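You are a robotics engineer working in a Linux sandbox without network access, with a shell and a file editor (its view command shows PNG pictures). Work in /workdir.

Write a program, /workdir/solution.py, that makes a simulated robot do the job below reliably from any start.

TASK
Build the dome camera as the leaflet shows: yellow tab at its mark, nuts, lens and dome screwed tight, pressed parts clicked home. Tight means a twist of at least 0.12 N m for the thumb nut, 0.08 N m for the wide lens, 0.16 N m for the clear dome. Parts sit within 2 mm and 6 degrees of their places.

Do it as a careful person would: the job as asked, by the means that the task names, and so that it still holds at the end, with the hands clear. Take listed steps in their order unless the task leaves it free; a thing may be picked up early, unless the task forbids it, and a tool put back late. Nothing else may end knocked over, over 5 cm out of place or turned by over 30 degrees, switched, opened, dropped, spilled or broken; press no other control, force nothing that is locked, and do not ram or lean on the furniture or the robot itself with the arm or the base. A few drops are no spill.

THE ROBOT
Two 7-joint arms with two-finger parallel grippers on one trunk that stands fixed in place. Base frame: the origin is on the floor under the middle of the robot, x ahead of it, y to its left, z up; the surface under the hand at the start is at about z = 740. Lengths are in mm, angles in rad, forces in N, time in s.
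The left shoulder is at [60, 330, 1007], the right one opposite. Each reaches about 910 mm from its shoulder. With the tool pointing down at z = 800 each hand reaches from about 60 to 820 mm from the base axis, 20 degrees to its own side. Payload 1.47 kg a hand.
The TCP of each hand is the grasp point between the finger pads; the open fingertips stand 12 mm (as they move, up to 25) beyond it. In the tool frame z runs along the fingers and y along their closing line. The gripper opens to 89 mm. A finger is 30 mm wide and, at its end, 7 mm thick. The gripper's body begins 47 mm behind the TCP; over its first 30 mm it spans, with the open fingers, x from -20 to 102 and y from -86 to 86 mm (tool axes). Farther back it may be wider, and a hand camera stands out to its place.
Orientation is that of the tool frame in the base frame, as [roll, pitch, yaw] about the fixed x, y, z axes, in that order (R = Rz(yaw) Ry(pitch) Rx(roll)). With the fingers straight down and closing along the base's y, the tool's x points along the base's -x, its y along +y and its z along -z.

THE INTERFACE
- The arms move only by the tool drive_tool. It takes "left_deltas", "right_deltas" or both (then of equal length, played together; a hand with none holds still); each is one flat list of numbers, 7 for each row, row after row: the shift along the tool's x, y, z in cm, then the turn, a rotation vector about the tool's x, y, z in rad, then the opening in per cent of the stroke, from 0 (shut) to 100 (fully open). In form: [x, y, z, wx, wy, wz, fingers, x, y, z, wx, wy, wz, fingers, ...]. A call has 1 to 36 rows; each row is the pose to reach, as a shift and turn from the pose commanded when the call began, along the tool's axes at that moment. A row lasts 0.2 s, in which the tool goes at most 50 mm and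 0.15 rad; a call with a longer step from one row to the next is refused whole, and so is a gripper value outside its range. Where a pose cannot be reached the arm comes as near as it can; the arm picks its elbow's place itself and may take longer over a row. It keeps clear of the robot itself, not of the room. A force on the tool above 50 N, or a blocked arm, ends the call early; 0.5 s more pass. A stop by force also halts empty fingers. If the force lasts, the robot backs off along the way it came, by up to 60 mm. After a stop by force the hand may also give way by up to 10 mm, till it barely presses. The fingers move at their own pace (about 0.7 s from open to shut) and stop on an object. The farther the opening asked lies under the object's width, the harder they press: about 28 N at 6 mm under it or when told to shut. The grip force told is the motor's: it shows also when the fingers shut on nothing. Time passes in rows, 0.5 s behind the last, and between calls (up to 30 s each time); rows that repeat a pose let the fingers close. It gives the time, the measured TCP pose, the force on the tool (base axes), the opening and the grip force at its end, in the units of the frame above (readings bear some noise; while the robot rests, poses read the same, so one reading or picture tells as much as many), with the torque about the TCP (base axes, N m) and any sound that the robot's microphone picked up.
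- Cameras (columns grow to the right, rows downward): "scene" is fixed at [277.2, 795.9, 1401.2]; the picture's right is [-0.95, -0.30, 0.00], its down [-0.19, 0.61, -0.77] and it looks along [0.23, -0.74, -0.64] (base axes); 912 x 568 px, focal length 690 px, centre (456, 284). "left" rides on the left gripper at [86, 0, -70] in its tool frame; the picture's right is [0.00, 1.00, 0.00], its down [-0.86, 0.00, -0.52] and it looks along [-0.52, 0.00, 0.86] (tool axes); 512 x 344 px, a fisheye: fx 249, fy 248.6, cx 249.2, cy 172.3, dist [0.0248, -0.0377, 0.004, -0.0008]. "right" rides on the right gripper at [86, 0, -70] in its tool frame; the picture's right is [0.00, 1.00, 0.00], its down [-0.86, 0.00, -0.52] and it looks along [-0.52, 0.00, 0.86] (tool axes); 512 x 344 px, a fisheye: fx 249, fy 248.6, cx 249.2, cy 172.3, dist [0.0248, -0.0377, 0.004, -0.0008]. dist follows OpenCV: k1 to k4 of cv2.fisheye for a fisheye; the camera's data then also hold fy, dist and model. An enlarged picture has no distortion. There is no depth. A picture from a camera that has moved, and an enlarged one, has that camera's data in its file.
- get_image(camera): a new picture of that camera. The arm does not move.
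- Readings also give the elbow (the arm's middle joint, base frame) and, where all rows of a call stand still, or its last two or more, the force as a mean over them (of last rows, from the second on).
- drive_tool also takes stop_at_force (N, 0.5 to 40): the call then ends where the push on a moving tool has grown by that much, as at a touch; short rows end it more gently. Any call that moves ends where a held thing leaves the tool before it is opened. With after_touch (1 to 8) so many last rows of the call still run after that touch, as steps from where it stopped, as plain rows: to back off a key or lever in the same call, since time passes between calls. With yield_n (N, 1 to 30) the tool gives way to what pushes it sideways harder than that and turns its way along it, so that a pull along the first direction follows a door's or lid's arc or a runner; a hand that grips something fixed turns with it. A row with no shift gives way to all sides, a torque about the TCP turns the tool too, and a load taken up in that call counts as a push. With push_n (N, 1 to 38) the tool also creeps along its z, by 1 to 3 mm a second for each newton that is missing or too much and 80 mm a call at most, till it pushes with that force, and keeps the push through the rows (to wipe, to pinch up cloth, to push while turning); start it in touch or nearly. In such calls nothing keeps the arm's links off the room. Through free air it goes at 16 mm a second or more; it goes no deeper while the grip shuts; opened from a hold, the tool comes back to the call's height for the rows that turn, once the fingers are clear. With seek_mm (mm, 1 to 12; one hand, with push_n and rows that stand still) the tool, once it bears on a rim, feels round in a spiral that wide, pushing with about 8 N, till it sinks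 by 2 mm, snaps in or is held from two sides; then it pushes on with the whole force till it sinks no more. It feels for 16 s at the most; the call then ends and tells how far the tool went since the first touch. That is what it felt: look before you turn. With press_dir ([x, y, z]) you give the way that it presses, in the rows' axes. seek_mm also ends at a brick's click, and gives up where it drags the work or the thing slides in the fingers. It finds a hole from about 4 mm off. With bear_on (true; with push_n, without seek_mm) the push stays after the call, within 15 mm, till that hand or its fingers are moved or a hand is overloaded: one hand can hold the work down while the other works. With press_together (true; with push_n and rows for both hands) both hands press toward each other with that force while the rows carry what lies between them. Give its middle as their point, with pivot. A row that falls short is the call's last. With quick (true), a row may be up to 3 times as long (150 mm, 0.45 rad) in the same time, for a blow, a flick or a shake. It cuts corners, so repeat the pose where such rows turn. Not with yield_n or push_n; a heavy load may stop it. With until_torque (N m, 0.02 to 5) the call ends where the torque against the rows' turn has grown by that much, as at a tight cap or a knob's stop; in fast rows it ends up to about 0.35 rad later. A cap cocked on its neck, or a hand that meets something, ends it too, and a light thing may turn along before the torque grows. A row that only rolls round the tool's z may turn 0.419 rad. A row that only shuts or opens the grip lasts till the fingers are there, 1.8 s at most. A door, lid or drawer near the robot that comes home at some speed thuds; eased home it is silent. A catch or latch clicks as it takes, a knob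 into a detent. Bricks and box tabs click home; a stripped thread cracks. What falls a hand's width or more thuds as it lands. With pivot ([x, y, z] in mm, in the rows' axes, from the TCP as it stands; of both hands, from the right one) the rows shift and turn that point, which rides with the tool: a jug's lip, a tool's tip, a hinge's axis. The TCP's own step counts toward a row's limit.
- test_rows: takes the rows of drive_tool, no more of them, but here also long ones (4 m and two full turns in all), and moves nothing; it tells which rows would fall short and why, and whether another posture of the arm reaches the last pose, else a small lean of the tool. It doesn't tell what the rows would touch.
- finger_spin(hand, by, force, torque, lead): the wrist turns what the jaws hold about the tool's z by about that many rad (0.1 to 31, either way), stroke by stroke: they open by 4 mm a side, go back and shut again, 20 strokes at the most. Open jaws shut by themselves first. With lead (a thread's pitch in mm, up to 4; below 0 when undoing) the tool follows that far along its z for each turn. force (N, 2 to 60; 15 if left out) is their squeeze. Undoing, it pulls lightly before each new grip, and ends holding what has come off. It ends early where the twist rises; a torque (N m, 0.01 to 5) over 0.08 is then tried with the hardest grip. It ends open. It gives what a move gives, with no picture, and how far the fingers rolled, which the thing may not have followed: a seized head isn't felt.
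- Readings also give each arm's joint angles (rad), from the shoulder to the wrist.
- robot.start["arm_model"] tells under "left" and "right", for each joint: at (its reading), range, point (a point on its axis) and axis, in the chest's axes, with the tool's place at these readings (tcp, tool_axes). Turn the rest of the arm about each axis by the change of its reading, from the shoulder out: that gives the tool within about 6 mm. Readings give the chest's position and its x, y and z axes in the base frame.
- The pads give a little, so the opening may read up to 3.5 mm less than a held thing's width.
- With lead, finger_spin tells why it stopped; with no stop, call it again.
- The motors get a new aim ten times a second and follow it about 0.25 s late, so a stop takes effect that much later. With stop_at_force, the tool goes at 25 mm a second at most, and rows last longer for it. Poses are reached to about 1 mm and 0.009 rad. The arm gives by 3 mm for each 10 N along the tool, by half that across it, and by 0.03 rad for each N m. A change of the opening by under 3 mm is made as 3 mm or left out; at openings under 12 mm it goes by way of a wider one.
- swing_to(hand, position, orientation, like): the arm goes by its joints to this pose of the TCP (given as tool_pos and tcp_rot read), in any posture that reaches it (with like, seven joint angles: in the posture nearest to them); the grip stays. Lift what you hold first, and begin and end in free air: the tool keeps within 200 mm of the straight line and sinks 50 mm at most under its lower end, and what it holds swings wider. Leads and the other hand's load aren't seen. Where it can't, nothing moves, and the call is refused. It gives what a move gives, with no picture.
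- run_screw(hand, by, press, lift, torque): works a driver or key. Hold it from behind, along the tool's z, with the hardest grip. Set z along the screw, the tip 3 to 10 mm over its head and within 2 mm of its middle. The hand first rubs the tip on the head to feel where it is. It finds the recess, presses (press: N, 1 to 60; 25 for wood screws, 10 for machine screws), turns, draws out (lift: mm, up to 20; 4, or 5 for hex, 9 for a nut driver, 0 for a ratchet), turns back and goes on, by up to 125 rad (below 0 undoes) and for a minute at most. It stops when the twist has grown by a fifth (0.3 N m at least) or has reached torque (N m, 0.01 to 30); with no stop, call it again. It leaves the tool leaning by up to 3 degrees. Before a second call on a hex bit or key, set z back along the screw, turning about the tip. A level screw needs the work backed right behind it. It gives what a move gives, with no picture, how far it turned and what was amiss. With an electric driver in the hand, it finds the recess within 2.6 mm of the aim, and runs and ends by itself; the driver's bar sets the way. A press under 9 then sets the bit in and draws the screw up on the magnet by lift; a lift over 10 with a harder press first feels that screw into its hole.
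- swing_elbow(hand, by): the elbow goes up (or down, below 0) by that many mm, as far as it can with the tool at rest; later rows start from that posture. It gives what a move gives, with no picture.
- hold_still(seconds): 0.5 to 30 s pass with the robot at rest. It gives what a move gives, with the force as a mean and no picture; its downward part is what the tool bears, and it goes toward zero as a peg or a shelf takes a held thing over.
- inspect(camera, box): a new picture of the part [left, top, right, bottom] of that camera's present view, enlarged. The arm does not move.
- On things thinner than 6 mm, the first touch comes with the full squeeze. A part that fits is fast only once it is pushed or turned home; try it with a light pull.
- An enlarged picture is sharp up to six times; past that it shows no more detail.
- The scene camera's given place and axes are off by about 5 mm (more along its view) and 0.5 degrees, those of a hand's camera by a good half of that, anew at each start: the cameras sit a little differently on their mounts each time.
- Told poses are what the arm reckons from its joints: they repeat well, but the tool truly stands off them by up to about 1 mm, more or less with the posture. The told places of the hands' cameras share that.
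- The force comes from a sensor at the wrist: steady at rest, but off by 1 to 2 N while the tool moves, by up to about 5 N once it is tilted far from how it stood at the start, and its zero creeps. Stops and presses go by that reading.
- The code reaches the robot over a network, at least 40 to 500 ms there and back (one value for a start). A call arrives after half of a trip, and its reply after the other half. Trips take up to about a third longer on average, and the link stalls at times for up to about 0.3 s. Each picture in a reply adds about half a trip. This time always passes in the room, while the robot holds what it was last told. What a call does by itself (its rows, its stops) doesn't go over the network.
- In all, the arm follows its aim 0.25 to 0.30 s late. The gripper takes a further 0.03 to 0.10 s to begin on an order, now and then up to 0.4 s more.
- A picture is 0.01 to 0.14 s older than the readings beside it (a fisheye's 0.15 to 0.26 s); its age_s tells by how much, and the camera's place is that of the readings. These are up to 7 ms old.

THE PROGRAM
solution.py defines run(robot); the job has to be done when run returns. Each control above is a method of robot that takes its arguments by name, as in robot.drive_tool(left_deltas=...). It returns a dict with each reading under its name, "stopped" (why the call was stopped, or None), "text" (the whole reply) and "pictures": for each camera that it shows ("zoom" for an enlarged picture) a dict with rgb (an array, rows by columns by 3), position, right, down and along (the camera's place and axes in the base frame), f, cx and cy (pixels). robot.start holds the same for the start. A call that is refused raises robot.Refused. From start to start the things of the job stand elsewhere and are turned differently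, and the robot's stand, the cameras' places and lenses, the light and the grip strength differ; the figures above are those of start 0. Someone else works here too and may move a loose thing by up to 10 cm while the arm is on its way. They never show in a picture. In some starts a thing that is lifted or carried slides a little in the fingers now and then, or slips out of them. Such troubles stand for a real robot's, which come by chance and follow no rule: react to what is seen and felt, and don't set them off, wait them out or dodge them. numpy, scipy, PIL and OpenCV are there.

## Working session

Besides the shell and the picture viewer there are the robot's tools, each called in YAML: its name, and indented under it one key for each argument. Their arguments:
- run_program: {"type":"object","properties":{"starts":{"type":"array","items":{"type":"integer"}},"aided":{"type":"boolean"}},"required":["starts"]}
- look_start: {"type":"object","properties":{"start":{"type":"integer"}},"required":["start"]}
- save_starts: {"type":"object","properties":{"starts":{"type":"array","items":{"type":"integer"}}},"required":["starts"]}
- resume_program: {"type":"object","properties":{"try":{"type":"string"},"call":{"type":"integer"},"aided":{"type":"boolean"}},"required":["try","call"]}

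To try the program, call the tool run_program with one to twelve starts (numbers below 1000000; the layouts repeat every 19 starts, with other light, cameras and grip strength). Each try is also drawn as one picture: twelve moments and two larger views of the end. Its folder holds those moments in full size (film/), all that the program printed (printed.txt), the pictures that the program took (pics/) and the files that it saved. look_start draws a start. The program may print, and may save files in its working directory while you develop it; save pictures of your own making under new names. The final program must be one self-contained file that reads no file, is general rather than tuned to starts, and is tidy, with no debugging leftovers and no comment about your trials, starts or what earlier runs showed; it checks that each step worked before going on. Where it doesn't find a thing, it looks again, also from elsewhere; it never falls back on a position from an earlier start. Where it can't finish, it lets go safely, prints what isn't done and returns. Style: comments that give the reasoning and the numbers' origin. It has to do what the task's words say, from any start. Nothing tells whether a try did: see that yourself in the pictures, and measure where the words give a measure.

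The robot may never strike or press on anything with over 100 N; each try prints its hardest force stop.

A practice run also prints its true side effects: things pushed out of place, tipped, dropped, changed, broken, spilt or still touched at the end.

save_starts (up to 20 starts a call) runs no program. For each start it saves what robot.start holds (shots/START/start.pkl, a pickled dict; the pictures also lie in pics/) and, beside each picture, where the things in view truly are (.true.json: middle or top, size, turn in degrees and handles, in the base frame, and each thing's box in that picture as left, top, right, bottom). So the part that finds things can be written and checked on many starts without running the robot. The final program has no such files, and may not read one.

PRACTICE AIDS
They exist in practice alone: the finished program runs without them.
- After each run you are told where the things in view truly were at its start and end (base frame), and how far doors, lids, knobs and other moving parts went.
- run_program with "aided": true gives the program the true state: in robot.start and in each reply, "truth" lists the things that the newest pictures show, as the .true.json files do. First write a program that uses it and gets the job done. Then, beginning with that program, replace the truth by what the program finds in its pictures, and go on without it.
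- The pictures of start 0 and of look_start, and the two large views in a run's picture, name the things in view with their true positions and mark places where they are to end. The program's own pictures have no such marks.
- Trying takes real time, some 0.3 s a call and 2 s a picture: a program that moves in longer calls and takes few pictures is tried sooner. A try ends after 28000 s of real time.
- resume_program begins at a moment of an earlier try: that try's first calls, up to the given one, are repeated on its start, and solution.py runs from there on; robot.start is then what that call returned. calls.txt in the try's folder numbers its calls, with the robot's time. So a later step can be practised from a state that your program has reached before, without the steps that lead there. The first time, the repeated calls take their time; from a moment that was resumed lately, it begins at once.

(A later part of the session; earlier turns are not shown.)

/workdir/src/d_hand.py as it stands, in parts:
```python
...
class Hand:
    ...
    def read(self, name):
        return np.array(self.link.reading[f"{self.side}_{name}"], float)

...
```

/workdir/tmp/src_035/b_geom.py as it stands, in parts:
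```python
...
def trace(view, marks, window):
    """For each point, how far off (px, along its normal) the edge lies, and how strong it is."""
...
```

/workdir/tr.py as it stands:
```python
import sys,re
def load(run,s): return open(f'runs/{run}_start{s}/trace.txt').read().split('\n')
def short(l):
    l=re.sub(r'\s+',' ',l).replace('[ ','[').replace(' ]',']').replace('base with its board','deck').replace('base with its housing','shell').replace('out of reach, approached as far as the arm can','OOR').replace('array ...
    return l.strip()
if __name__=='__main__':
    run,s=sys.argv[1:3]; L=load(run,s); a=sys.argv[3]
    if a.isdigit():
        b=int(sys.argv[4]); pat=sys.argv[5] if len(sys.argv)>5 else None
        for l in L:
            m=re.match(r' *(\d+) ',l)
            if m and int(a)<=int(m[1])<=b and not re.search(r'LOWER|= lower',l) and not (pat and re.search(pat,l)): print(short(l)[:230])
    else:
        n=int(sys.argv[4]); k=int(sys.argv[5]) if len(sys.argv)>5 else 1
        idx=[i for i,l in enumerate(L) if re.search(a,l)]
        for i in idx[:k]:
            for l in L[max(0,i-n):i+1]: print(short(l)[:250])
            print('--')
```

View /workdir/runs/036_start41/film.png

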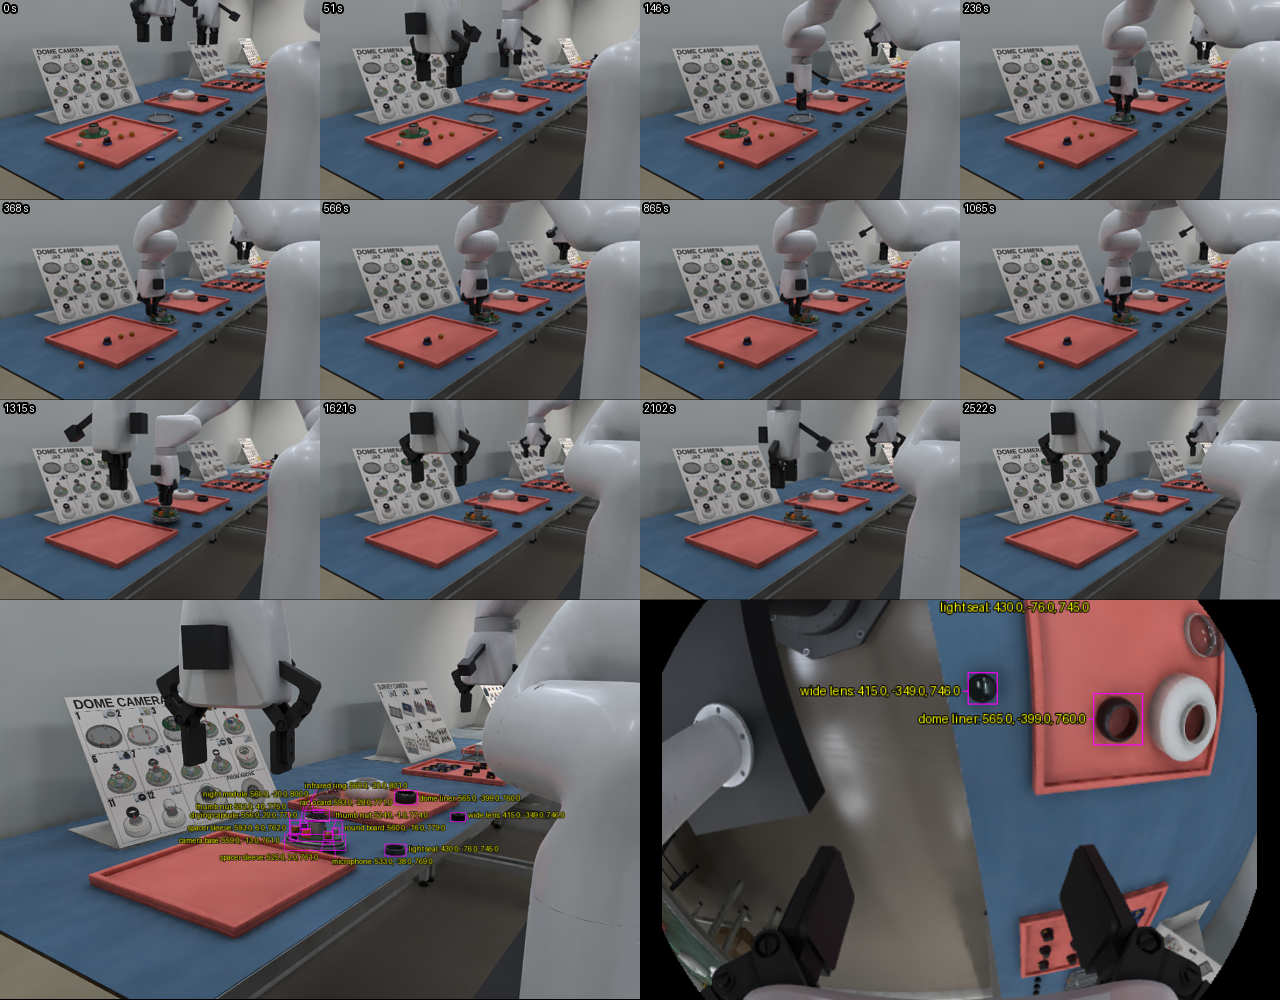

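```bash
cd /workdir && python3 tr.py 036 41 716 786
```

```text
716 1215.5 FIT microphone view 716 [520.11 -71.58 757.21] yaw 69.0 lean 0.001 sup 1.00 n 102 moved [0.06 -0.12 0.58] -0.0 true-fit [-0.11 1.58 -0.21] yaw 40.0
716 1215.5 = standing_proud 0.293
716 1215.5 DO night module@[0 0 41] 2
716 1215.5 PICK Plan(0.4 left night module[565. 238. 748.] y-3.11 held[0. 0. 36.36] lean0.00 -> ([546.92, -48.48, 781.62]), 1.2))
717 1221.5 . L 23 [564.5 238.7 826.9] y-2.70 l0.00 w0.61 s-0.01 g22.0/0 [-0.6 0. 0.]
718 1224.7 . L 13 [565.2 238.3 827.8] y-1.55 l0.00 w1.71 s-0.07 g22.0/0 [-0.3 -0.5 0.4]
719 1224.7 FIT night module view 719 [563.64 238.74 747.7] yaw -178.2 lean 0.000 sup 0.73 n 218 moved [-1.49 0.24 -0.21] 0.3 true-fit [-0.64 0.26 0.3] yaw 0.2
719 1224.7 CLOSE_ON left [563.64 238.74 784.07] 14
720 1226.0 . L 2 [563.4 239. 827.7] y-1.54 l0.01 w1.72 s-0.06 g22.0/0 [-0.2 -0.4 0.7]
721 1228.6 . L 10 [563.6 238.5 784.1] y-1.54 l0.00 w1.70 s-0.09 g22.0/0 [-0.7 -0.4 0.5] stop_=4
722 1229.6 . L 1 [563.6 238.5 784.2] y-1.54 l0.00 w1.70 s-0.09 g14.0/28 [-0.5 -0.4 0.7]
723 1234.6 . L 22 [512.2 -34.7 833.3] y2.77 l0.00 w0.41 s0.09 g14.0/28 [-1.1 -0.4 0.6]
724 1234.6 FIT night module view 724 [512.44 -34.65 796.46] yaw 68.9 lean 0.013 sup 0.70 n 115 moved [0.05 0.12 -0.35] -0.0 true-fit [-0.44 0.65 0.54] yaw 0.1
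725 1234.6 FIT deck view 725 [546.97 -48.22 739.52] yaw 67.2 lean 0.000 sup 0.54 n 277 moved [0.05 0.25 -0.4] -1.8 true-fit [0.03 1.22 0.48] yaw 0.8
725 1234.6 INSERT left night module@[0 0 41] [546.66 -48.23 818.06]
726 1236.4 . L 3 [546.5 -47.8 833.] y2.75 l0.01 w0.36 s0.09 g14.0/28 [-0.8 -0.2 0.7]
727 1237.8 . L 4 [547.3 -48.8 823.3] y2.74 l0.01 w0.36 s0.10 g14.0/28 [-0.4 -0.5 0.7] stop_=4
728 1239.0 . L 3 [546.7 -48.5 823.] y2.74 l0.01 w0.36 s0.10 g14.0/28 [-0.8 0. 0.7]
729 1240.4 . L 8 [547. -48.7 819.7] y2.74 l0.01 w0.36 s0.10 g14.0/28 [-0.1 -0.2 0.4] stop_=4 STOP row 4: force
730 1242.0 . L 5 [547. -47.9 818.6] y2.75 l0.00 w0.36 s0.10 g14.0/27 [0.2 -1.4 3.5] stop_=6
730 1242.0 = insert True
731 1243.0 . L 1 [546.8 -47.9 818.3] y2.75 l0.00 w0.36 s0.10 g21.6/0 [-0.9 0. 4.4]
732 1244.2 . L 3 [546.5 -47.8 835.1] y2.75 l0.00 w0.36 s0.09 g22.0/0 [-0.5 -0.2 0.]
732 1244.2 STANDING_PROUD left night module@[0 0 41]
733 1245.8 . L 5 [514.2 -34.4 837.7] y2.75 l0.00 w0.38 s0.09 g22.0/0 [-0.6 -0.7 0.4]
734 1245.8 FIT deck view 734 [547.12 -48.53 739.77] yaw 68.2 lean 0.000 sup 0.54 n 261 moved [0.15 -0.3 0.25] 1.0 true-fit [-0.12 1.53 0.23] yaw -0.2
735 1245.8 FIT night module view 735 [546.87 -48.39 782.28] yaw 67.5 lean 0.002 sup 0.77 n 189 moved [-0.1 -0.16 1.76] 0.3 true-fit [0.13 1.39 -0.28] yaw -1.5
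735 1245.8 = standing_proud 1.509
735 1245.8 PRESS_HOME left night module@[0 0 41]
736 1248.2 . L 5 [546.8 -48.2 838.1] y2.76 l0.00 w0.37 s0.09 g0.0/22 [-0.5 -0.6 0.7]
737 1249.4 . L 3 [547.4 -48.6 830.4] y2.76 l0.00 w0.37 s0.09 g0.0/23 [-0.6 -0.1 0.6] stop_=4
738 1251.0 . L 8 [547.5 -48.9 826.8] y2.76 l0.00 w0.37 s0.09 g0.0/23 [-0.4 0. 0.6] stop_=4 STOP row 5: force
739 1252.2 . L 3 [547.6 -49. 826.8] y2.76 l0.01 w0.37 s0.09 g0.0/22 [-0.6 0.1 4.1]
740 1253.4 . L 3 [547.4 -49. 826.7] y2.76 l0.01 w0.38 s0.09 g0.0/22 [-0.3 0.3 8.1]
741 1254.6 . L 3 [547.3 -49.1 826.6] y2.76 l0.01 w0.38 s0.09 g0.0/22 [-0.6 0.3 11.8]
742 1255.8 . L 3 [547.4 -49.1 826.6] y2.76 l0.01 w0.38 s0.09 g0.0/21 [-1.3 0.4 15.2]
743 1257.0 . L 3 [547.5 -49.1 826.5] y2.76 l0.02 w0.37 s0.09 g0.0/23 [-1.6 0.7 19.]
744 1258.2 . L 3 [547.4 -49. 826.4] y2.76 l0.02 w0.38 s0.10 g0.0/22 [-1.3 1.1 22.7]
745 1259.4 . L 3 [547.3 -48.9 826.4] y2.76 l0.02 w0.38 s0.09 g0.0/22 [-0.9 0. 25.9]
746 1260.6 . L 3 [547.2 -49. 825.9] y2.76 l0.03 w0.38 s0.10 g0.0/22 [-1.6 0.6 29.8]
747 1261.8 . L 3 [547. -48.7 825.4] y2.76 l0.03 w0.38 s0.10 g0.0/22 [-2.7 1.8 34.4] heard: snap
748 1263.2 . L 3 [547.7 -48.9 827.] y2.76 l0.00 w0.37 s0.09 g0.0/22 [-0.5 -0.6 0.6]
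749 1264.2 . L 2 [547.5 -48.5 837.] y2.76 l0.00 w0.37 s0.09 g0.0/22 [-1.2 -0.3 0.7]
749 1264.2 STANDING_PROUD left night module@[0 0 41]
750 1265.8 . L 5 [514. -36.1 837.8] y2.76 l0.00 w0.39 s0.09 g0.0/23 [-0.4 0.2 0.5]
751 1265.8 FIT deck view 751 [546.7 -48.55 739.84] yaw 67.3 lean 0.000 sup 0.57 n 261 moved [-0.41 -0.03 0.07] -0.9 true-fit [0.3 1.55 0.16] yaw 0.7
752 1265.8 FIT night module view 752 [547.25 -48.69 780.66] yaw 67.2 lean 0.001 sup 0.77 n 189 moved [0.13 -0.17 -0.11] -1.0 true-fit [-0.25 1.69 0.34] yaw -1.2
752 1265.8 = standing_proud -0.178
752 1265.8 DO infrared ring@[0 0 45] 3
752 1265.8 PICK Plan(0.0 right infrared ring[412. -242. 740.] y1.05 held[0. 0. 34.77] lean0.00 -> ([546.7 , -48.55, 785.84]), 1.44))
753 1270.1 . L 15 [379.5 379.6 981.] y-2.84 l0.01 w0.22 s0.07 g0.0/23 [-0.4 -0.1 0.7]
754 1271.6 . ELBOW right 0.46 -> 0.12 [0. 0.3 -0.5] right hand OOR: row 1
755 1277.4 . R 24 [412.7 -242.4 827.5] y1.05 l0.00 w2.28 s-0.06 g34.0/0 [0.2 0.3 -0.2]
756 1277.4 FIT infrared ring view 756 [412.07 -242.32 739.79] yaw 60.0 lean 0.000 sup 0.84 n 260 moved [-0.21 -0.39 -0.25] 0.0 true-fit [-0.07 0.32 0.21] yaw 48.0
756 1277.4 CLOSE_ON right [412.07 -242.32 774.56] 25.600
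757 1278.6 . R 2 [412.8 -242.3 827.5] y1.05 l0.00 w2.28 s-0.06 g34.0/0 [0.1 0.4 -0.2]
758 1281.6 . R 12 [411.6 -242.1 774.3] y1.05 l0.01 w2.40 s0.06 g34.0/0 [0.3 0.4 -0.1] stop_=4
759 1282.6 . R 1 [411.8 -242.1 774.6] y1.05 l0.01 w2.40 s0.06 g24.8/28 [0.2 0.4 0.2]
760 1287.0 . R 19 [552.7 -10.6 847.5] y1.57 l0.00 w2.36 s0.21 g24.8/28 [0.1 0.3 -0.2]
761 1288.7 . R 5 [552.2 -9.5 847.3] y1.44 l0.01 w2.48 s0.20 g24.8/28 [-0.1 0.2 -0.3]
762 1288.7 FIT infrared ring view 762 [552.02 -9.34 812.06] yaw 82.2 lean 0.013 sup 0.81 n 181 moved [-0.05 0.18 -0.43] -0.0 true-fit [-0.02 0.34 0.94] yaw 47.8
763 1288.7 FIT deck view 763 [547.81 -48.19 739.66] yaw 68.5 lean 0.000 sup 0.61 n 283 moved [1.11 0.36 -0.18] 1.2 true-fit [-0.81 1.19 0.34] yaw -0.5
763 1288.7 INSERT right infrared ring@[0 0 45] [547.86 -48.42 820.9]
764 1290.5 . R 3 [548.1 -48.2 847.2] y1.46 l0.00 w2.40 s0.19 g24.8/28 [0.2 0.2 -0.2]
765 1291.8 . R 3 [547.9 -48.3 839.1] y1.46 l0.00 w2.40 s0.19 g24.8/28 [-0.2 0.5 -0.3] stop_=4
766 1296.1 . R 19 [548.2 -48. 821.] y1.46 l0.00 w2.41 s0.20 g24.8/28 [-0.2 0.3 0.4] stop_=4 STOP row 19: force
766 1296.1 = insert True
767 1297.1 . R 1 [548.2 -48.1 820.9] y1.46 l0.00 w2.41 s0.20 g34.0/0 [-0.1 0.4 -0.1]
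768 1298.3 . R 3 [548.4 -47.8 837.1] y1.46 l0.00 w2.40 s0.19 g34.0/0 [0. 0.4 -0.3]
768 1298.3 STANDING_PROUD right infrared ring@[0 0 45]
769 1299.9 . R 5 [551.7 -14. 837.2] y1.46 l0.00 w2.45 s0.19 g34.0/0 [-0.1 0.4 -0.2]
770 1299.9 FIT deck view 770 [547.71 -47.87 739.32] yaw 69.6 lean 0.000 sup 0.62 n 239 moved [-0.1 0.32 -0.34] 1.0 true-fit [-0.71 0.87 0.68] yaw -1.6
771 1299.9 FIT infrared ring view 771 [548.46 -47.64 783.19] yaw 69.6 lean 0.004 sup 0.53 n 260 moved [0.64 0.55 -1.47] 1.0 true-fit [-0.46 0.64 2.81] yaw 61.4
771 1299.9 = standing_proud -1.126
771 1299.9 PRESS_HOME right infrared ring@[0 0 45]
772 1302.6 . R 6 [548. -47.7 837.9] y1.21 l0.00 w2.62 s0.16 g28.0/0 [0.1 0.5 -0.2]
773 1304.2 . R 5 [548. -48.1 822.7] y1.21 l0.01 w2.62 s0.17 g28.0/0 [-0.1 0.4 0.] stop_=4
774 1306.1 . R 8 [547.9 -47.6 819.] y1.21 l0.00 w2.63 s0.17 g28.0/0 [-0.1 0.2 0.6] stop_=4 STOP row 6: force
775 1307.3 . R 3 [547.5 -47.7 818.9] y1.21 l0.00 w2.63 s0.17 g28.0/0 [0. 0.1 4.1]
776 1308.5 . R 3 [547.6 -47.6 818.7] y1.21 l0.01 w2.63 s0.17 g28.0/0 [-0.5 0. 8.4]
777 1309.7 . R 3 [547.6 -47.5 818.5] y1.21 l0.01 w2.63 s0.17 g28.4/2 [-0.7 -0.3 12.6]
778 1310.9 . R 3 [547.5 -47.6 818.6] y1.21 l0.01 w2.63 s0.17 g28.8/2 [-1.2 -0.6 17.1]
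779 1312.6 . R 3 [547.2 -47.8 817.7] y1.21 l0.02 w2.63 s0.18 g26.0/4 [-0.9 -0.4 20.] heard: snap
780 1313.8 . R 3 [547.1 -48.5 818.2] y1.21 l0.00 w2.63 s0.17 g25.6/3 [0.1 -0.4 -1.5]
781 1315.0 . R 3 [548. -47. 838.6] y1.21 l0.00 w2.62 s0.16 g25.6/3 [0.1 0.5 -2.9]
781 1315.0 STANDING_PROUD right infrared ring@[0 0 45]
782 1316.6 . R 5 [560.3 -14.8 837.6] y1.22 l0.00 w2.65 s0.16 g25.6/3 [0.1 0.5 -2.6]
783 1316.6 FIT deck view 783 [545.95 -44.37 740.06] yaw 69.3 lean 0.000 sup 0.20 n 229 moved [-1.76 3.5 0.74] -0.2 true-fit [13.05 31.37 17.94] yaw -1.3
783 1316.6 TROUBLE find_work the deck is not where it was
783 1316.6 WITHDRAW
784 1318.1 . R 1 [559.9 -15.1 837.7] y1.22 l0.00 w2.65 s0.16 g33.2/0 [0.1 0.6 -0.2]
785 1319.7 . R 5 [560. -15. 882.8] y1.22 l0.00 w2.62 s0.14 g33.2/0 [-0.1 0.2 -0.1]
786 1323.2 . R 14 [379.3 -379.5 979.8] y1.55 l0.00 w1.41 s-0.03 g33.2/0 [0.1 0.6 -0.1]
786 1323.2 SURVEY
```

```bash
cd /workdir && head -c 600 runs/036_start39/calls.txt; echo; python3 - <<'E'
import pickle,glob
p=sorted(glob.glob('shots/*/start.pkl'))[0]
s=pickle.load(open(p,'rb'))
import json
print(json.dumps(s['arm_model'])[:3000])
E
```

```text
1 3.9 s drive_tool
2 6.3 s drive_tool
3 6.6 s inspect
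4 8.6 s drive_tool
5 8.9 s inspect
6 11.3 s drive_tool
7 11.6 s inspect
8 13.7 s drive_tool
9 14.0 s inspect
10 16.9 s drive_tool
11 18.9 s drive_tool
12 19.2 s inspect
13 21.5 s drive_tool
14 23.7 s drive_tool
15 24.0 s inspect
16 27.2 s drive_tool
17 29.6 s drive_tool
18 31.1 s drive_tool
19 31.3 s inspect
20 33.9 s drive_tool
21 36.5 s drive_tool
22 36.8 s inspect
23 39.2 s drive_tool
24 41.6 s drive_tool
25 41.9 s inspect
26 45.0 s drive_tool
27 48.7 s drive_tool
28 50.6 s drive_tool
29 50.8 s inspect
30 52.8 s drive_tool
31 53.1 s insp
{"left": {"at": [0.91036, -0.64996, -0.50719, 2.19074, -0.29775, 1.53729, -2.63772], "range": [[-3.05433, 3.05433], [-2.02458, 2.05949], [-3.05433, 3.05433], [-0.05236, 3.15905], [-3.05433, 3.05433], [-1.65806, 3.10669], [-3.05433, 3.05433]], "point": [[60.0, 330.0, 0.0], [60.0, 330.0, 0.0], [-48.8, 470.0, 233.3], [-6.2, 456.8, 261.0], [306.7, 310.4, 324.1], [306.7, 310.4, 324.1], [373.3, 273.6, 227.2]], "axis": [[0.0, 0.0, -1.0], [0.7897, 0.6135, 0.0], [0.3712, -0.4779, -0.7961], [0.4531, 0.8416, -0.2939], [-0.8753, 0.4825, 0.032], [0.4827, 0.8758, -0.0007], [-0.001, 0.0014, 1.0]], "slides": [false, false, false, false, false, false, false], "tcp": [373.5, 273.3, 77.4], "tool_axes": [[-1.0, -0.0002, -0.001], [-0.0002, 1.0, -0.0014], [0.001, -0.0014, -1.0]]}, "right": {"at": [0.7484, -0.14347, -0.23719, 1.95826, -0.03578, 1.32261, -2.61939], "range": [[-3.05433, 3.05433], [-2.02458, 2.05949], [-3.05433, 3.05433], [-0.05236, 3.15905], [-3.05433, 3.05433], [-1.65806, 3.10669], [-3.05433, 3.05433]], "point": [[60.0, -330.0, 0.0], [60.0, -330.0, 0.0], [29.3, -358.5, 290.0], [74.7, -333.2, 297.3], [380.3, -160.4, 288.4], [380.3, -160.4, 288.4], [446.3, -122.6, 191.4]], "axis": [[0.0, 0.0, 1.0], [-0.6805, 0.7328, 0.0], [-0.1048, -0.0973, 0.9897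], [-0.491, 0.8705, 0.0336], [0.8403, 0.4835, -0.2452], [-0.4989, 0.8666, -0.0011], [0.0009, -0.0007, -1.0]], "slides": [false, false, false, false, false, false, false], "tcp": [446.4, -122.7, 41.6], "tool_axes": [[-1.0, -0.0001, -0.0009], [-0.0001, 1.0, -0.0007], [0.0009, -0.0007, -1.0]]}}
```

```bash
cd /workdir && python3 tr.py 036 39 487 520; echo; python3 tr.py 036 39 635 660
```

```text
487 1030.0 FIT thumb nut view 487 [596.9 5.81 757.21] yaw 76.1 lean 0.005 sup 0.92 n 135 moved [3.73 0.55 1.16] -2.9 true-fit [0.1 0.19 -0.21] yaw -70.1
487 1030.0 = standing_proud 0.817
487 1030.0 DO radio card@[0. -35.3 16.7] 0
487 1030.0 STAND_CARD radio card[463. 34. 740.]
487 1030.0 RELAY Plan(0.5 left radio card[463. 34. 740.] y0.95 held[0. 0. 26.87] lean0.00 -> ([420., 40., 740.]), -0.77))
487 1030.0 PICK Plan(0.5 left radio card[463. 34. 740.] y0.95 held[0. 0. 26.87] lean0.00 -> ([420., 40., 740.]), -0.77))
488 1034.7 . L 12 [463.1 33.6 826.5] y2.52 l0.00 w0.14 s0.13 g29.7/0 [0.6 0.2 -0.6]
489 1034.7 FIT radio card view 489 [462.81 32.93 740.21] yaw 54.1 lean 0.000 sup 0.81 n 132 moved [-0.06 -0.71 0.31] -0.4 true-fit [-0.81 0.07 -0.21] yaw -0.1
489 1034.7 CLOSE_ON left [462.81 32.93 767.08] 21.700
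490 1036.5 . L 2 [463.2 32.4 826.4] y2.51 l0.00 w0.14 s0.13 g29.7/0 [0.2 0.5 -0.7]
491 1039.9 . L 13 [461.7 33.1 766.6] y2.51 l0.00 w0.20 s0.19 g29.7/0 [0.2 0.5 -0.5] stop_=4
492 1041.3 . L 3 [463.5 32.8 768.3] y2.52 l0.01 w0.19 s0.17 g29.7/0 [0. 0.4 -0.7]
493 1042.7 . L 3 [462.7 33. 767.3] y2.51 l0.00 w0.19 s0.19 g29.7/0 [0.2 0.4 -0.8]
494 1044.0 . L 1 [462.3 32.9 766.3] y2.51 l0.00 w0.20 s0.19 g22.0/28 [0. 0.2 -0.1]
494 1044.0 PUT_DOWN left [420. 40. 740.]
495 1048.2 . L 17 [420.2 40.3 778.1] y0.80 l0.00 w-1.32 s0.34 g22.0/28 [0.6 0.1 -0.6]
496 1049.8 . L 4 [420.7 40.6 770.2] y0.79 l0.00 w-1.32 s0.35 g22.0/28 [0.2 0.1 -0.5] stop_=4
497 1051.7 . L 7 [420.7 40.7 766.5] y0.79 l0.00 w-1.31 s0.36 g22.0/28 [0.3 0.6 -0.5] stop_=4 STOP row 6: force
498 1052.9 . L 1 [420.7 40.7 766.5] y0.79 l0.00 w-1.31 s0.36 g30.1/0 [0.3 0.4 -0.6]
499 1055.2 . L 7 [420.6 40.4 826.7] y0.79 l0.00 w-1.44 s0.23 g30.1/0 [0.3 0.4 -0.5]
499 1055.2 = relay radio card[420. 40. 740.]
499 1055.2 PICK Plan(0.0 right radio card[420. 40. 740.] y-0.77 held[-15.1 0. 28.2] lean0.96 -> None)
500 1059.0 . L 15 [379.7 380.2 979.] y2.20 l0.00 w-1.31 s-0.21 g30.1/0 [0.4 0.4 -0.8]
501 1060.6 . ELBOW right 0.58 -> 0.22 [-0.1 0.3 -0.4] right hand OOR: row 1
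502 1065.0 . R 14 [409.4 29.3 827.1] y-2.34 l0.96 w-0.96 s-0.96 g30.1/0 [-0.2 0.2 0.5]
503 1065.0 FIT radio card view 503 [422.46 41.17 740.14] yaw -44.6 lean 0.000 sup 0.75 n 140 moved [2.46 1.17 0.14] -0.3 true-fit [-2.46 -0.17 -0.14] yaw -0.4
503 1065.0 CLOSE_ON right [412.32 30.88 768.69] 21.700
504 1066.7 . R 2 [412.9 31.1 827.1] y-2.34 l0.97 w-0.96 s-0.96 g30.1/0 [-0.1 0. 0.3]
505 1070.2 . R 13 [411.7 30.7 768.7] y-2.35 l0.96 w-0.97 s-0.98 g30.1/0 [0. 0.1 0.3] stop_=4
506 1071.4 . R 1 [411.7 30.7 768.8] y-2.35 l0.96 w-0.97 s-0.98 g22.0/28 [0.1 0.2 0.6]
506 1071.4 PUT_DOWN right [426.32 45.09 746.94]
507 1074.0 . R 16 [425.7 44.8 802.6] y-2.35 l0.39 w-2.02 s-2.03 g22.0/28 [-0.5 -0.1 0.2] right hand OOR: row 8 (row 8: joint 1 at its end (1 is at the shoulder); short by 3.0 mm and 0.10
508 1075.2 . R 10 [425.7 44.3 802.2] y-2.35 l0.38 w-2.02 s-2.03 g22.0/28 [-0.6 -0.1 0.1] right hand OOR: row 2 (row 2: joint 1 at its end (1 is at the shoulder); short by 4.0 mm and 0.14
509 1076.4 . R 10 [426.3 43.3 808.5] y-2.35 l0.38 w-2.04 s-2.04 g22.0/28 [-0.2 -0.1 0.2] right hand OOR: row 2 (row 2: joint 1 at its end (1 is at the shoulder); short by 5.0 mm and 0.12
510 1077.7 . R 10 [426.3 43. 808.5] y-2.35 l0.38 w-2.04 s-2.04 g22.0/28 [-0.1 -0.1 0.1] right hand OOR: row 2 (row 2: joint 1 at its end (1 is at the shoulder); short by 4.0 mm and 0.12
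510 1077.7 TROUBLE put_down the right hand does not reach its place
510 1077.7 WITHDRAW
510 1077.7 PUT_DOWN right [422.46 41.17 740.14]
511 1080.4 . R 9 [412.2 30.7 795.2] y-2.35 l0.96 w-1.46 s-1.46 g22.0/28 [-0.2 0.1 0.4]
512 1082.6 . R 7 [412. 29.9 772.2] y-2.35 l0.96 w-1.44 s-1.45 g22.0/28 [0.2 0.2 0.2] stop_=4
513 1084.8 . R 7 [411.5 30.6 768.5] y-2.35 l0.97 w-1.44 s-1.44 g22.0/28 [0.3 -0.2 1.2] stop_=4 STOP row 7: force
514 1086.0 . R 1 [411.4 30.7 768.5] y-2.35 l0.97 w-1.44 s-1.44 g30.1/0 [0.1 0.1 0.6]
515 1088.1 . R 6 [411.5 30.6 827.] y-2.35 l0.97 w-1.46 s-1.46 g30.1/0 [-0.1 0.1 0.2]
516 1089.3 . R 1 [411.6 30.6 826.9] y-2.35 l0.97 w-1.46 s-1.47 g38.1/0 [-0.3 0. 0.3]
517 1091.2 . R 5 [385. 4.8 852.4] y-2.35 l0.97 w-1.43 s-1.44 g38.1/0 [0. -0.3 0.]
518 1096.4 . R 22 [379.8 -380.6 979.8] y2.40 l0.01 w-1.66 s-2.24 g38.1/0 [-0.1 -0.5 0.]
518 1096.4 SURVEY
519 1101.1 . L 15 [335.8 119.8 960.7] y0.50 l0.00 w-2.24 s-0.26 g88.5/0 [0.2 0.4 -0.5]
520 1103.5 . L 8 [336. 120.4 959.4] y0.00 l0.00 w-2.69 s-0.20 g88.5/0 [0.2 0.4 -0.9]

635 1313.4 FIT radio card view 635 [602.47 -25.55 755.32] yaw 76.1 lean 0.002 sup 0.56 n 72 moved [0.87 1.01 -0.73] 0.3 true-fit [-0.47 -0.45 1.68] yaw 179.9
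635 1313.4 = standing_proud -0.687
635 1313.4 DO drying capsule@[31.2 16.9 17.] 1
635 1313.4 RELAY Plan(5.0 right drying capsule[716. -34. 740.] y1.05 held[9.39 0. 32.22] lean0.20 -> ([520., -100., 740.]), 1.31))
635 1313.4 PICK Plan(5.0 right drying capsule[716. -34. 740.] y1.05 held[9.39 0. 32.22] lean0.20 -> ([520., -100., 740.]), 1.31))
636 1319.8 . L 15 [378.4 379.4 980.7] y-2.68 l0.00 w0.76 s0.45 g0.0/22 [0.3 1. -0.7]
637 1321.2 . ELBOW right -2.67 -> -2.93 [0.3 -0.1 0.] right hand OOR: row 1
638 1325.1 . R 17 [593.1 -135.3 873.3] y1.49 l0.14 w-0.69 s-2.69 g22.4/0 [-0.5 0. 0.6] right hand OOR: row 11 (row 11: joint 1, 6 at its end (1 is at the shoulder); short by 35.0 mm an
639 1326.3 . R 8 [593.9 -134.7 872.5] y1.49 l0.14 w-0.70 s-2.70 g22.4/0 [-0.5 0.1 0.7] right hand OOR: row 2 (row 2: joint 1 at its end (1 is at the shoulder); short by 36.0 mm and 0.1
640 1327.6 . R 8 [593.6 -134. 872.3] y1.48 l0.15 w-0.67 s-2.68 g22.4/0 [-0.7 -0.1 0.5] right hand OOR: row 2 (row 2: joint 1 at its end (1 is at the shoulder); short by 36.0 mm and 0.1
641 1328.8 . R 8 [594.3 -133.5 872.1] y1.48 l0.15 w-0.68 s-2.69 g22.4/0 [-0.4 0.1 0.7] right hand OOR: row 2 (row 2: joint 1 at its end (1 is at the shoulder); short by 41.0 mm and 0.1
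642 1330.0 . R 8 [595. -133. 871.1] y1.48 l0.15 w-0.67 s-2.69 g22.4/0 [-0.6 0.3 0.5] right hand OOR: row 2 (row 2: joint 1 at its end (1 is at the shoulder); short by 35.0 mm and 0.1
643 1331.3 . R 8 [595. -131.5 871.2] y1.48 l0.15 w-0.67 s-2.69 g22.4/0 [-0.6 0.2 0.7] right hand OOR: row 2 (row 2: joint 1 at its end (1 is at the shoulder); short by 35.0 mm and 0.1
644 1332.5 . R 8 [595.1 -131.5 870.1] y1.47 l0.15 w-0.66 s-2.69 g22.4/0 [-0.8 0.3 0.8] right hand OOR: row 2 (row 2: joint 1 at its end (1 is at the shoulder); short by 35.0 mm and 0.1
645 1333.7 . R 8 [595.8 -130.2 870.] y1.47 l0.15 w-0.65 s-2.68 g22.4/0 [-0.4 0.1 0.4] right hand OOR: row 2 (row 2: joint 1 at its end (1 is at the shoulder); short by 35.0 mm and 0.1
646 1335.0 . R 8 [596.4 -129.8 868.9] y1.46 l0.15 w-0.65 s-2.69 g22.4/0 [-0.5 -0.2 0.5] right hand OOR: row 2 (row 2: joint 1 at its end (1 is at the shoulder); short by 34.0 mm and 0.1
647 1336.2 . R 8 [596.6 -128.6 868.7] y1.46 l0.15 w-0.65 s-2.69 g22.4/0 [-0.4 -0.1 0.5] right hand OOR: row 2 (row 2: joint 1 at its end (1 is at the shoulder); short by 34.0 mm and 0.1
648 1337.4 . R 8 [596.6 -128.5 867.9] y1.45 l0.15 w-0.64 s-2.69 g22.4/0 [-0.5 -0.3 0.7] right hand OOR: row 2 (row 2: joint 1 at its end (1 is at the shoulder); short by 34.0 mm and 0.1
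649 1338.6 . R 8 [597.3 -127.6 867.8] y1.45 l0.16 w-0.63 s-2.68 g22.4/0 [-0.4 -0.3 0.8] right hand OOR: row 2 (row 2: joint 1 at its end (1 is at the shoulder); short by 39.0 mm and 0.1
650 1339.8 . R 8 [598.3 -127.3 867.9] y1.44 l0.16 w-0.62 s-2.69 g22.4/0 [-0.2 0. 0.4] right hand OOR: row 2 (row 2: joint 1 at its end (1 is at the shoulder); short by 39.0 mm and 0.1
651 1341.1 . R 8 [598.3 -126.8 866.5] y1.44 l0.16 w-0.62 s-2.69 g22.4/0 [-0.4 -0.2 0.6] right hand OOR: row 2 (row 2: joint 1 at its end (1 is at the shoulder); short by 39.0 mm and 0.0
652 1342.3 . R 8 [599. -126.4 866.5] y1.44 l0.16 w-0.63 s-2.69 g22.4/0 [-0.4 0. 0.9] right hand OOR: row 2 (row 2: joint 1 at its end (1 is at the shoulder); short by 38.0 mm and 0.0
652 1342.3 TROUBLE pick the right hand does not reach its place
652 1342.3 WITHDRAW
653 1343.5 . R 1 [599. -126.5 866.5] y1.43 l0.16 w-0.62 s-2.69 g30.4/0 [-0.3 -0.2 0.9]
654 1345.5 . R 5 [594.9 -134.3 910.6] y1.43 l0.17 w-0.63 s-2.69 g30.4/0 [-0.2 0.2 0.3]
655 1348.8 . R 12 [383.5 -380.1 982.5] y0.68 l0.01 w0.04 s-2.26 g30.4/0 [-0.1 0.1 0.5]
656 1350.6 . R 5 [380.4 -379.8 979.8] y0.67 l0.01 w0.06 s-2.26 g30.4/0 [-0.4 0.2 0.6]
656 1350.6 SURVEY
657 1356.6 . L 23 [335.7 120. 959.6] y0.70 l0.00 w-1.20 s0.59 g88.9/0 [0.5 0.6 -1.]
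658 1359.5 . L 10 [336.1 119.9 960.1] y0.00 l0.00 w-1.80 s0.69 g88.9/0 [0.7 0.4 -1.1]
660 1362.3 . L 8 [486.5 120.3 960.2] y0.00 l0.01 w-2.06 s0.62 g88.9/0 [0.5 0.7 -0.6]
```

```bash
cd /workdir && cat > tw.py <<'E'
import sys,re,glob
run=sys.argv[1]; pat=sys.argv[2] if len(sys.argv)>2 else ''
for d in sorted(glob.glob(f'runs/{run}_start*')):
    L=open(d+'/trace.txt').read().split('\n'); cur=None
    for l in L:
        if 'TIGHTEN' in l: cur=[d[-2:],l.split()[0],' '.join(l.split()[3:6])[:22]]; z=None; opened=False
        elif cur is not None:
            m=re.search(r' g([\d.]+)/(\d+)',l)
            if m and (' . '+cur[2][0].upper()) in l: opened=int(m[2])<3
            m=re.search(r'twist (-?[\d.]+)',l)
            if m:
                if opened: z=float(m[1]); cur.append('|')
                else: cur.append('%d'%round(1000*(float(m[1])-z)))
            if '= tighten' in l or 'TROUBLE' in l:
                if re.search(pat,cur[2]): print(' '.join(cur),'T' if 'TROUBLE' in l else '')
                cur=None
E
python3 tw.py 036
```

```text
39 195 left thumb nut@[ | -27 9 | -17 -9 | 20 7 19 | -8 21 24 | 9 44 38 | 31 39 39 | 30 9 -6 | 178 
39 322 left thumb nut@[-29.55 | -6 -9 | 12 11 | -8 18 22 | 30 28 34 | 13 11 19 | 36 52 34 | 4 22 23 | 167 
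39 443 left thumb nut@[ | -2 6 | -8 -3 | -20 -18 | -8 8 | -11 23 | -6 36 17 | 24 48 219 
40 279 left thumb nut@[ | -16 -26 | 3 -26 | -13 -10 | -18 -1 | 3 -11 | -9 18 | 22 38 33 | 90 78 -12 13 | 195 
40 406 left thumb nut@[-29.55 | -7 0 | -19 -14 | 14 28 | 2 29 16 | 23 28 30 | 40 35 42 | 56 80 29 | 174 
40 521 left thumb nut@[-29.55 | 112 116 71 32 18 | 114 219 
40 607 left thumb nut@[-29.55 | 90 122 53 43 | 59 154 156 201 
40 717 right thumb nut@[ | 4 4 | 0 6 | 6 -5 | -21 -13 | -23 -28 | -34 -24 | 18 12 15 | 1 7 12 | -19 10 16 | 14 10 14 | -7 -26 5 | -5 -5 18 | -21 -6 5 | 2 11 11 | -12 0 0 | -26 
41 225 left thumb nut@[ | -33 -25 | -1 -3 | 20 13 9 | -11 -15 -2 | 13 2 21 | 35 38 44 | 12 25 12 | 144 180 
41 357 left thumb nut@[-29.55 | -9 -8 | -6 -11 | -8 17 | -22 -15 30 | -4 36 24 | 24 43 37 | 12 35 3 | 244 
41 486 left thumb nut@[ | -3 -1 | -21 -19 | -21 -26 | -18 1 | -15 11 | -6 31 20 | 31 26 160 | 120 107 87 73 54 5 -35 -3 104 233 
42 227 right thumb nut@[ | 1 -8 | -19 -14 | 11 -7 | -2 -28 1 | 10 10 13 | 13 -4 18 | 6 24 38 | 39 38 35 | 44 47 52 | 37 49 44 | 50 54 43 | -18 46 45 | 67 87 60 66 | 24 -14 62 
42 394 left thumb nut@[-29.55 | -5 -13 | -10 9 | 4 8 | -5 17 | -8 24 30 | 26 39 41 | -2 15 52 | 136 136 132 108 69 59 67 28 11 | 125 225 
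42 530 left thumb nut@[ | 13 18 | -20 -18 -20 | -11 -9 10 | -9 -2 10 | -20 -5 23 | -5 28 17 | 5 85 51 | 73 191 
42 902 right wide lens@[ | 111 121 114 146 
42 1081 right clear dome@[ | 453 
43 306 right thumb nut@[ | -17 -12 | -15 -7 | 10 3 | 14 13 26 | 0 18 30 | 38 26 46 | 47 6 47 | 152 135 85 77 58 45 -3 31 | 223 
43 439 left thumb nut@[-29.55 | -21 -18 | -26 30 | 48 43 17 | 5 10 32 | 7 28 29 | 25 51 29 | 5 43 2 | 45 128 172 
43 567 left thumb nut@[ | -13 -13 | -3 7 | -15 19 | -21 -6 13 | -4 17 6 | -18 32 15 | 35 158 114 58 | 25 26 -5 67 172 
43 895 right wide lens@[ | 128 
43 1206 right clear dome@[ | T
43 1294 right clear dome@[ | T
45 278 left thumb nut@[ | -24 7 | -19 -19 | -9 -20 | 23 12 19 | 10 28 20 | -5 22 20 | 19 5 10 | 184 
45 401 left thumb nut@[-29.55 | -27 -28 | -1 13 | -4 22 2 | 0 -12 20 | 41 44 40 | 2 32 51 | 8 -10 19 | 161 
45 527 left thumb nut@[ | -22 -24 | -18 -20 | 15 8 | 7 17 11 | -29 22 11 | 28 30 29 | 42 43 -9 | 157 127 99 87 67 3 37 -14 | 172 
45 1241 right wide lens@[ | T
45 1311 left wide lens@[ | 44 171 
46 228 left thumb nut@[ | 22 -21 10 | 31 7 2 | -16 -7 14 | -4 1 21 | 1 3 32 | 56 56 44 | 41 38 109 | 52 -15 129 200 
46 354 left thumb nut@[-29.55 | 7 15 | 7 2 28 | -29 -24 16 | -3 -7 45 | 2 36 17 | 35 25 39 | 26 155 156 83 76 | 74 64 2 -10 63 177 
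46 483 left thumb nut@[ | T
46 559 left thumb nut@[ | T
46 633 left thumb nut@[ | T
46 964 right wide lens@[ | 43 52 100 | 52 64 69 61 59 63 69 96 66 68 | 56 56 55 58 90 90 59 64 64 66 | 40 41 70 98 29 54 55 69 67 68 | 36 101 97 57 66 64 62 
46 1188 right clear dome@[ | 35 19 13 | 38 36 40 | 35 34 21 | 33 30 22 | -19 6 27 | 24 35 27 | 23 28 22 | -31 23 22 | 10 24 32 | -10 10 21 | 16 36 33 | 25 18 21 | -6 18 7 | -12 
```

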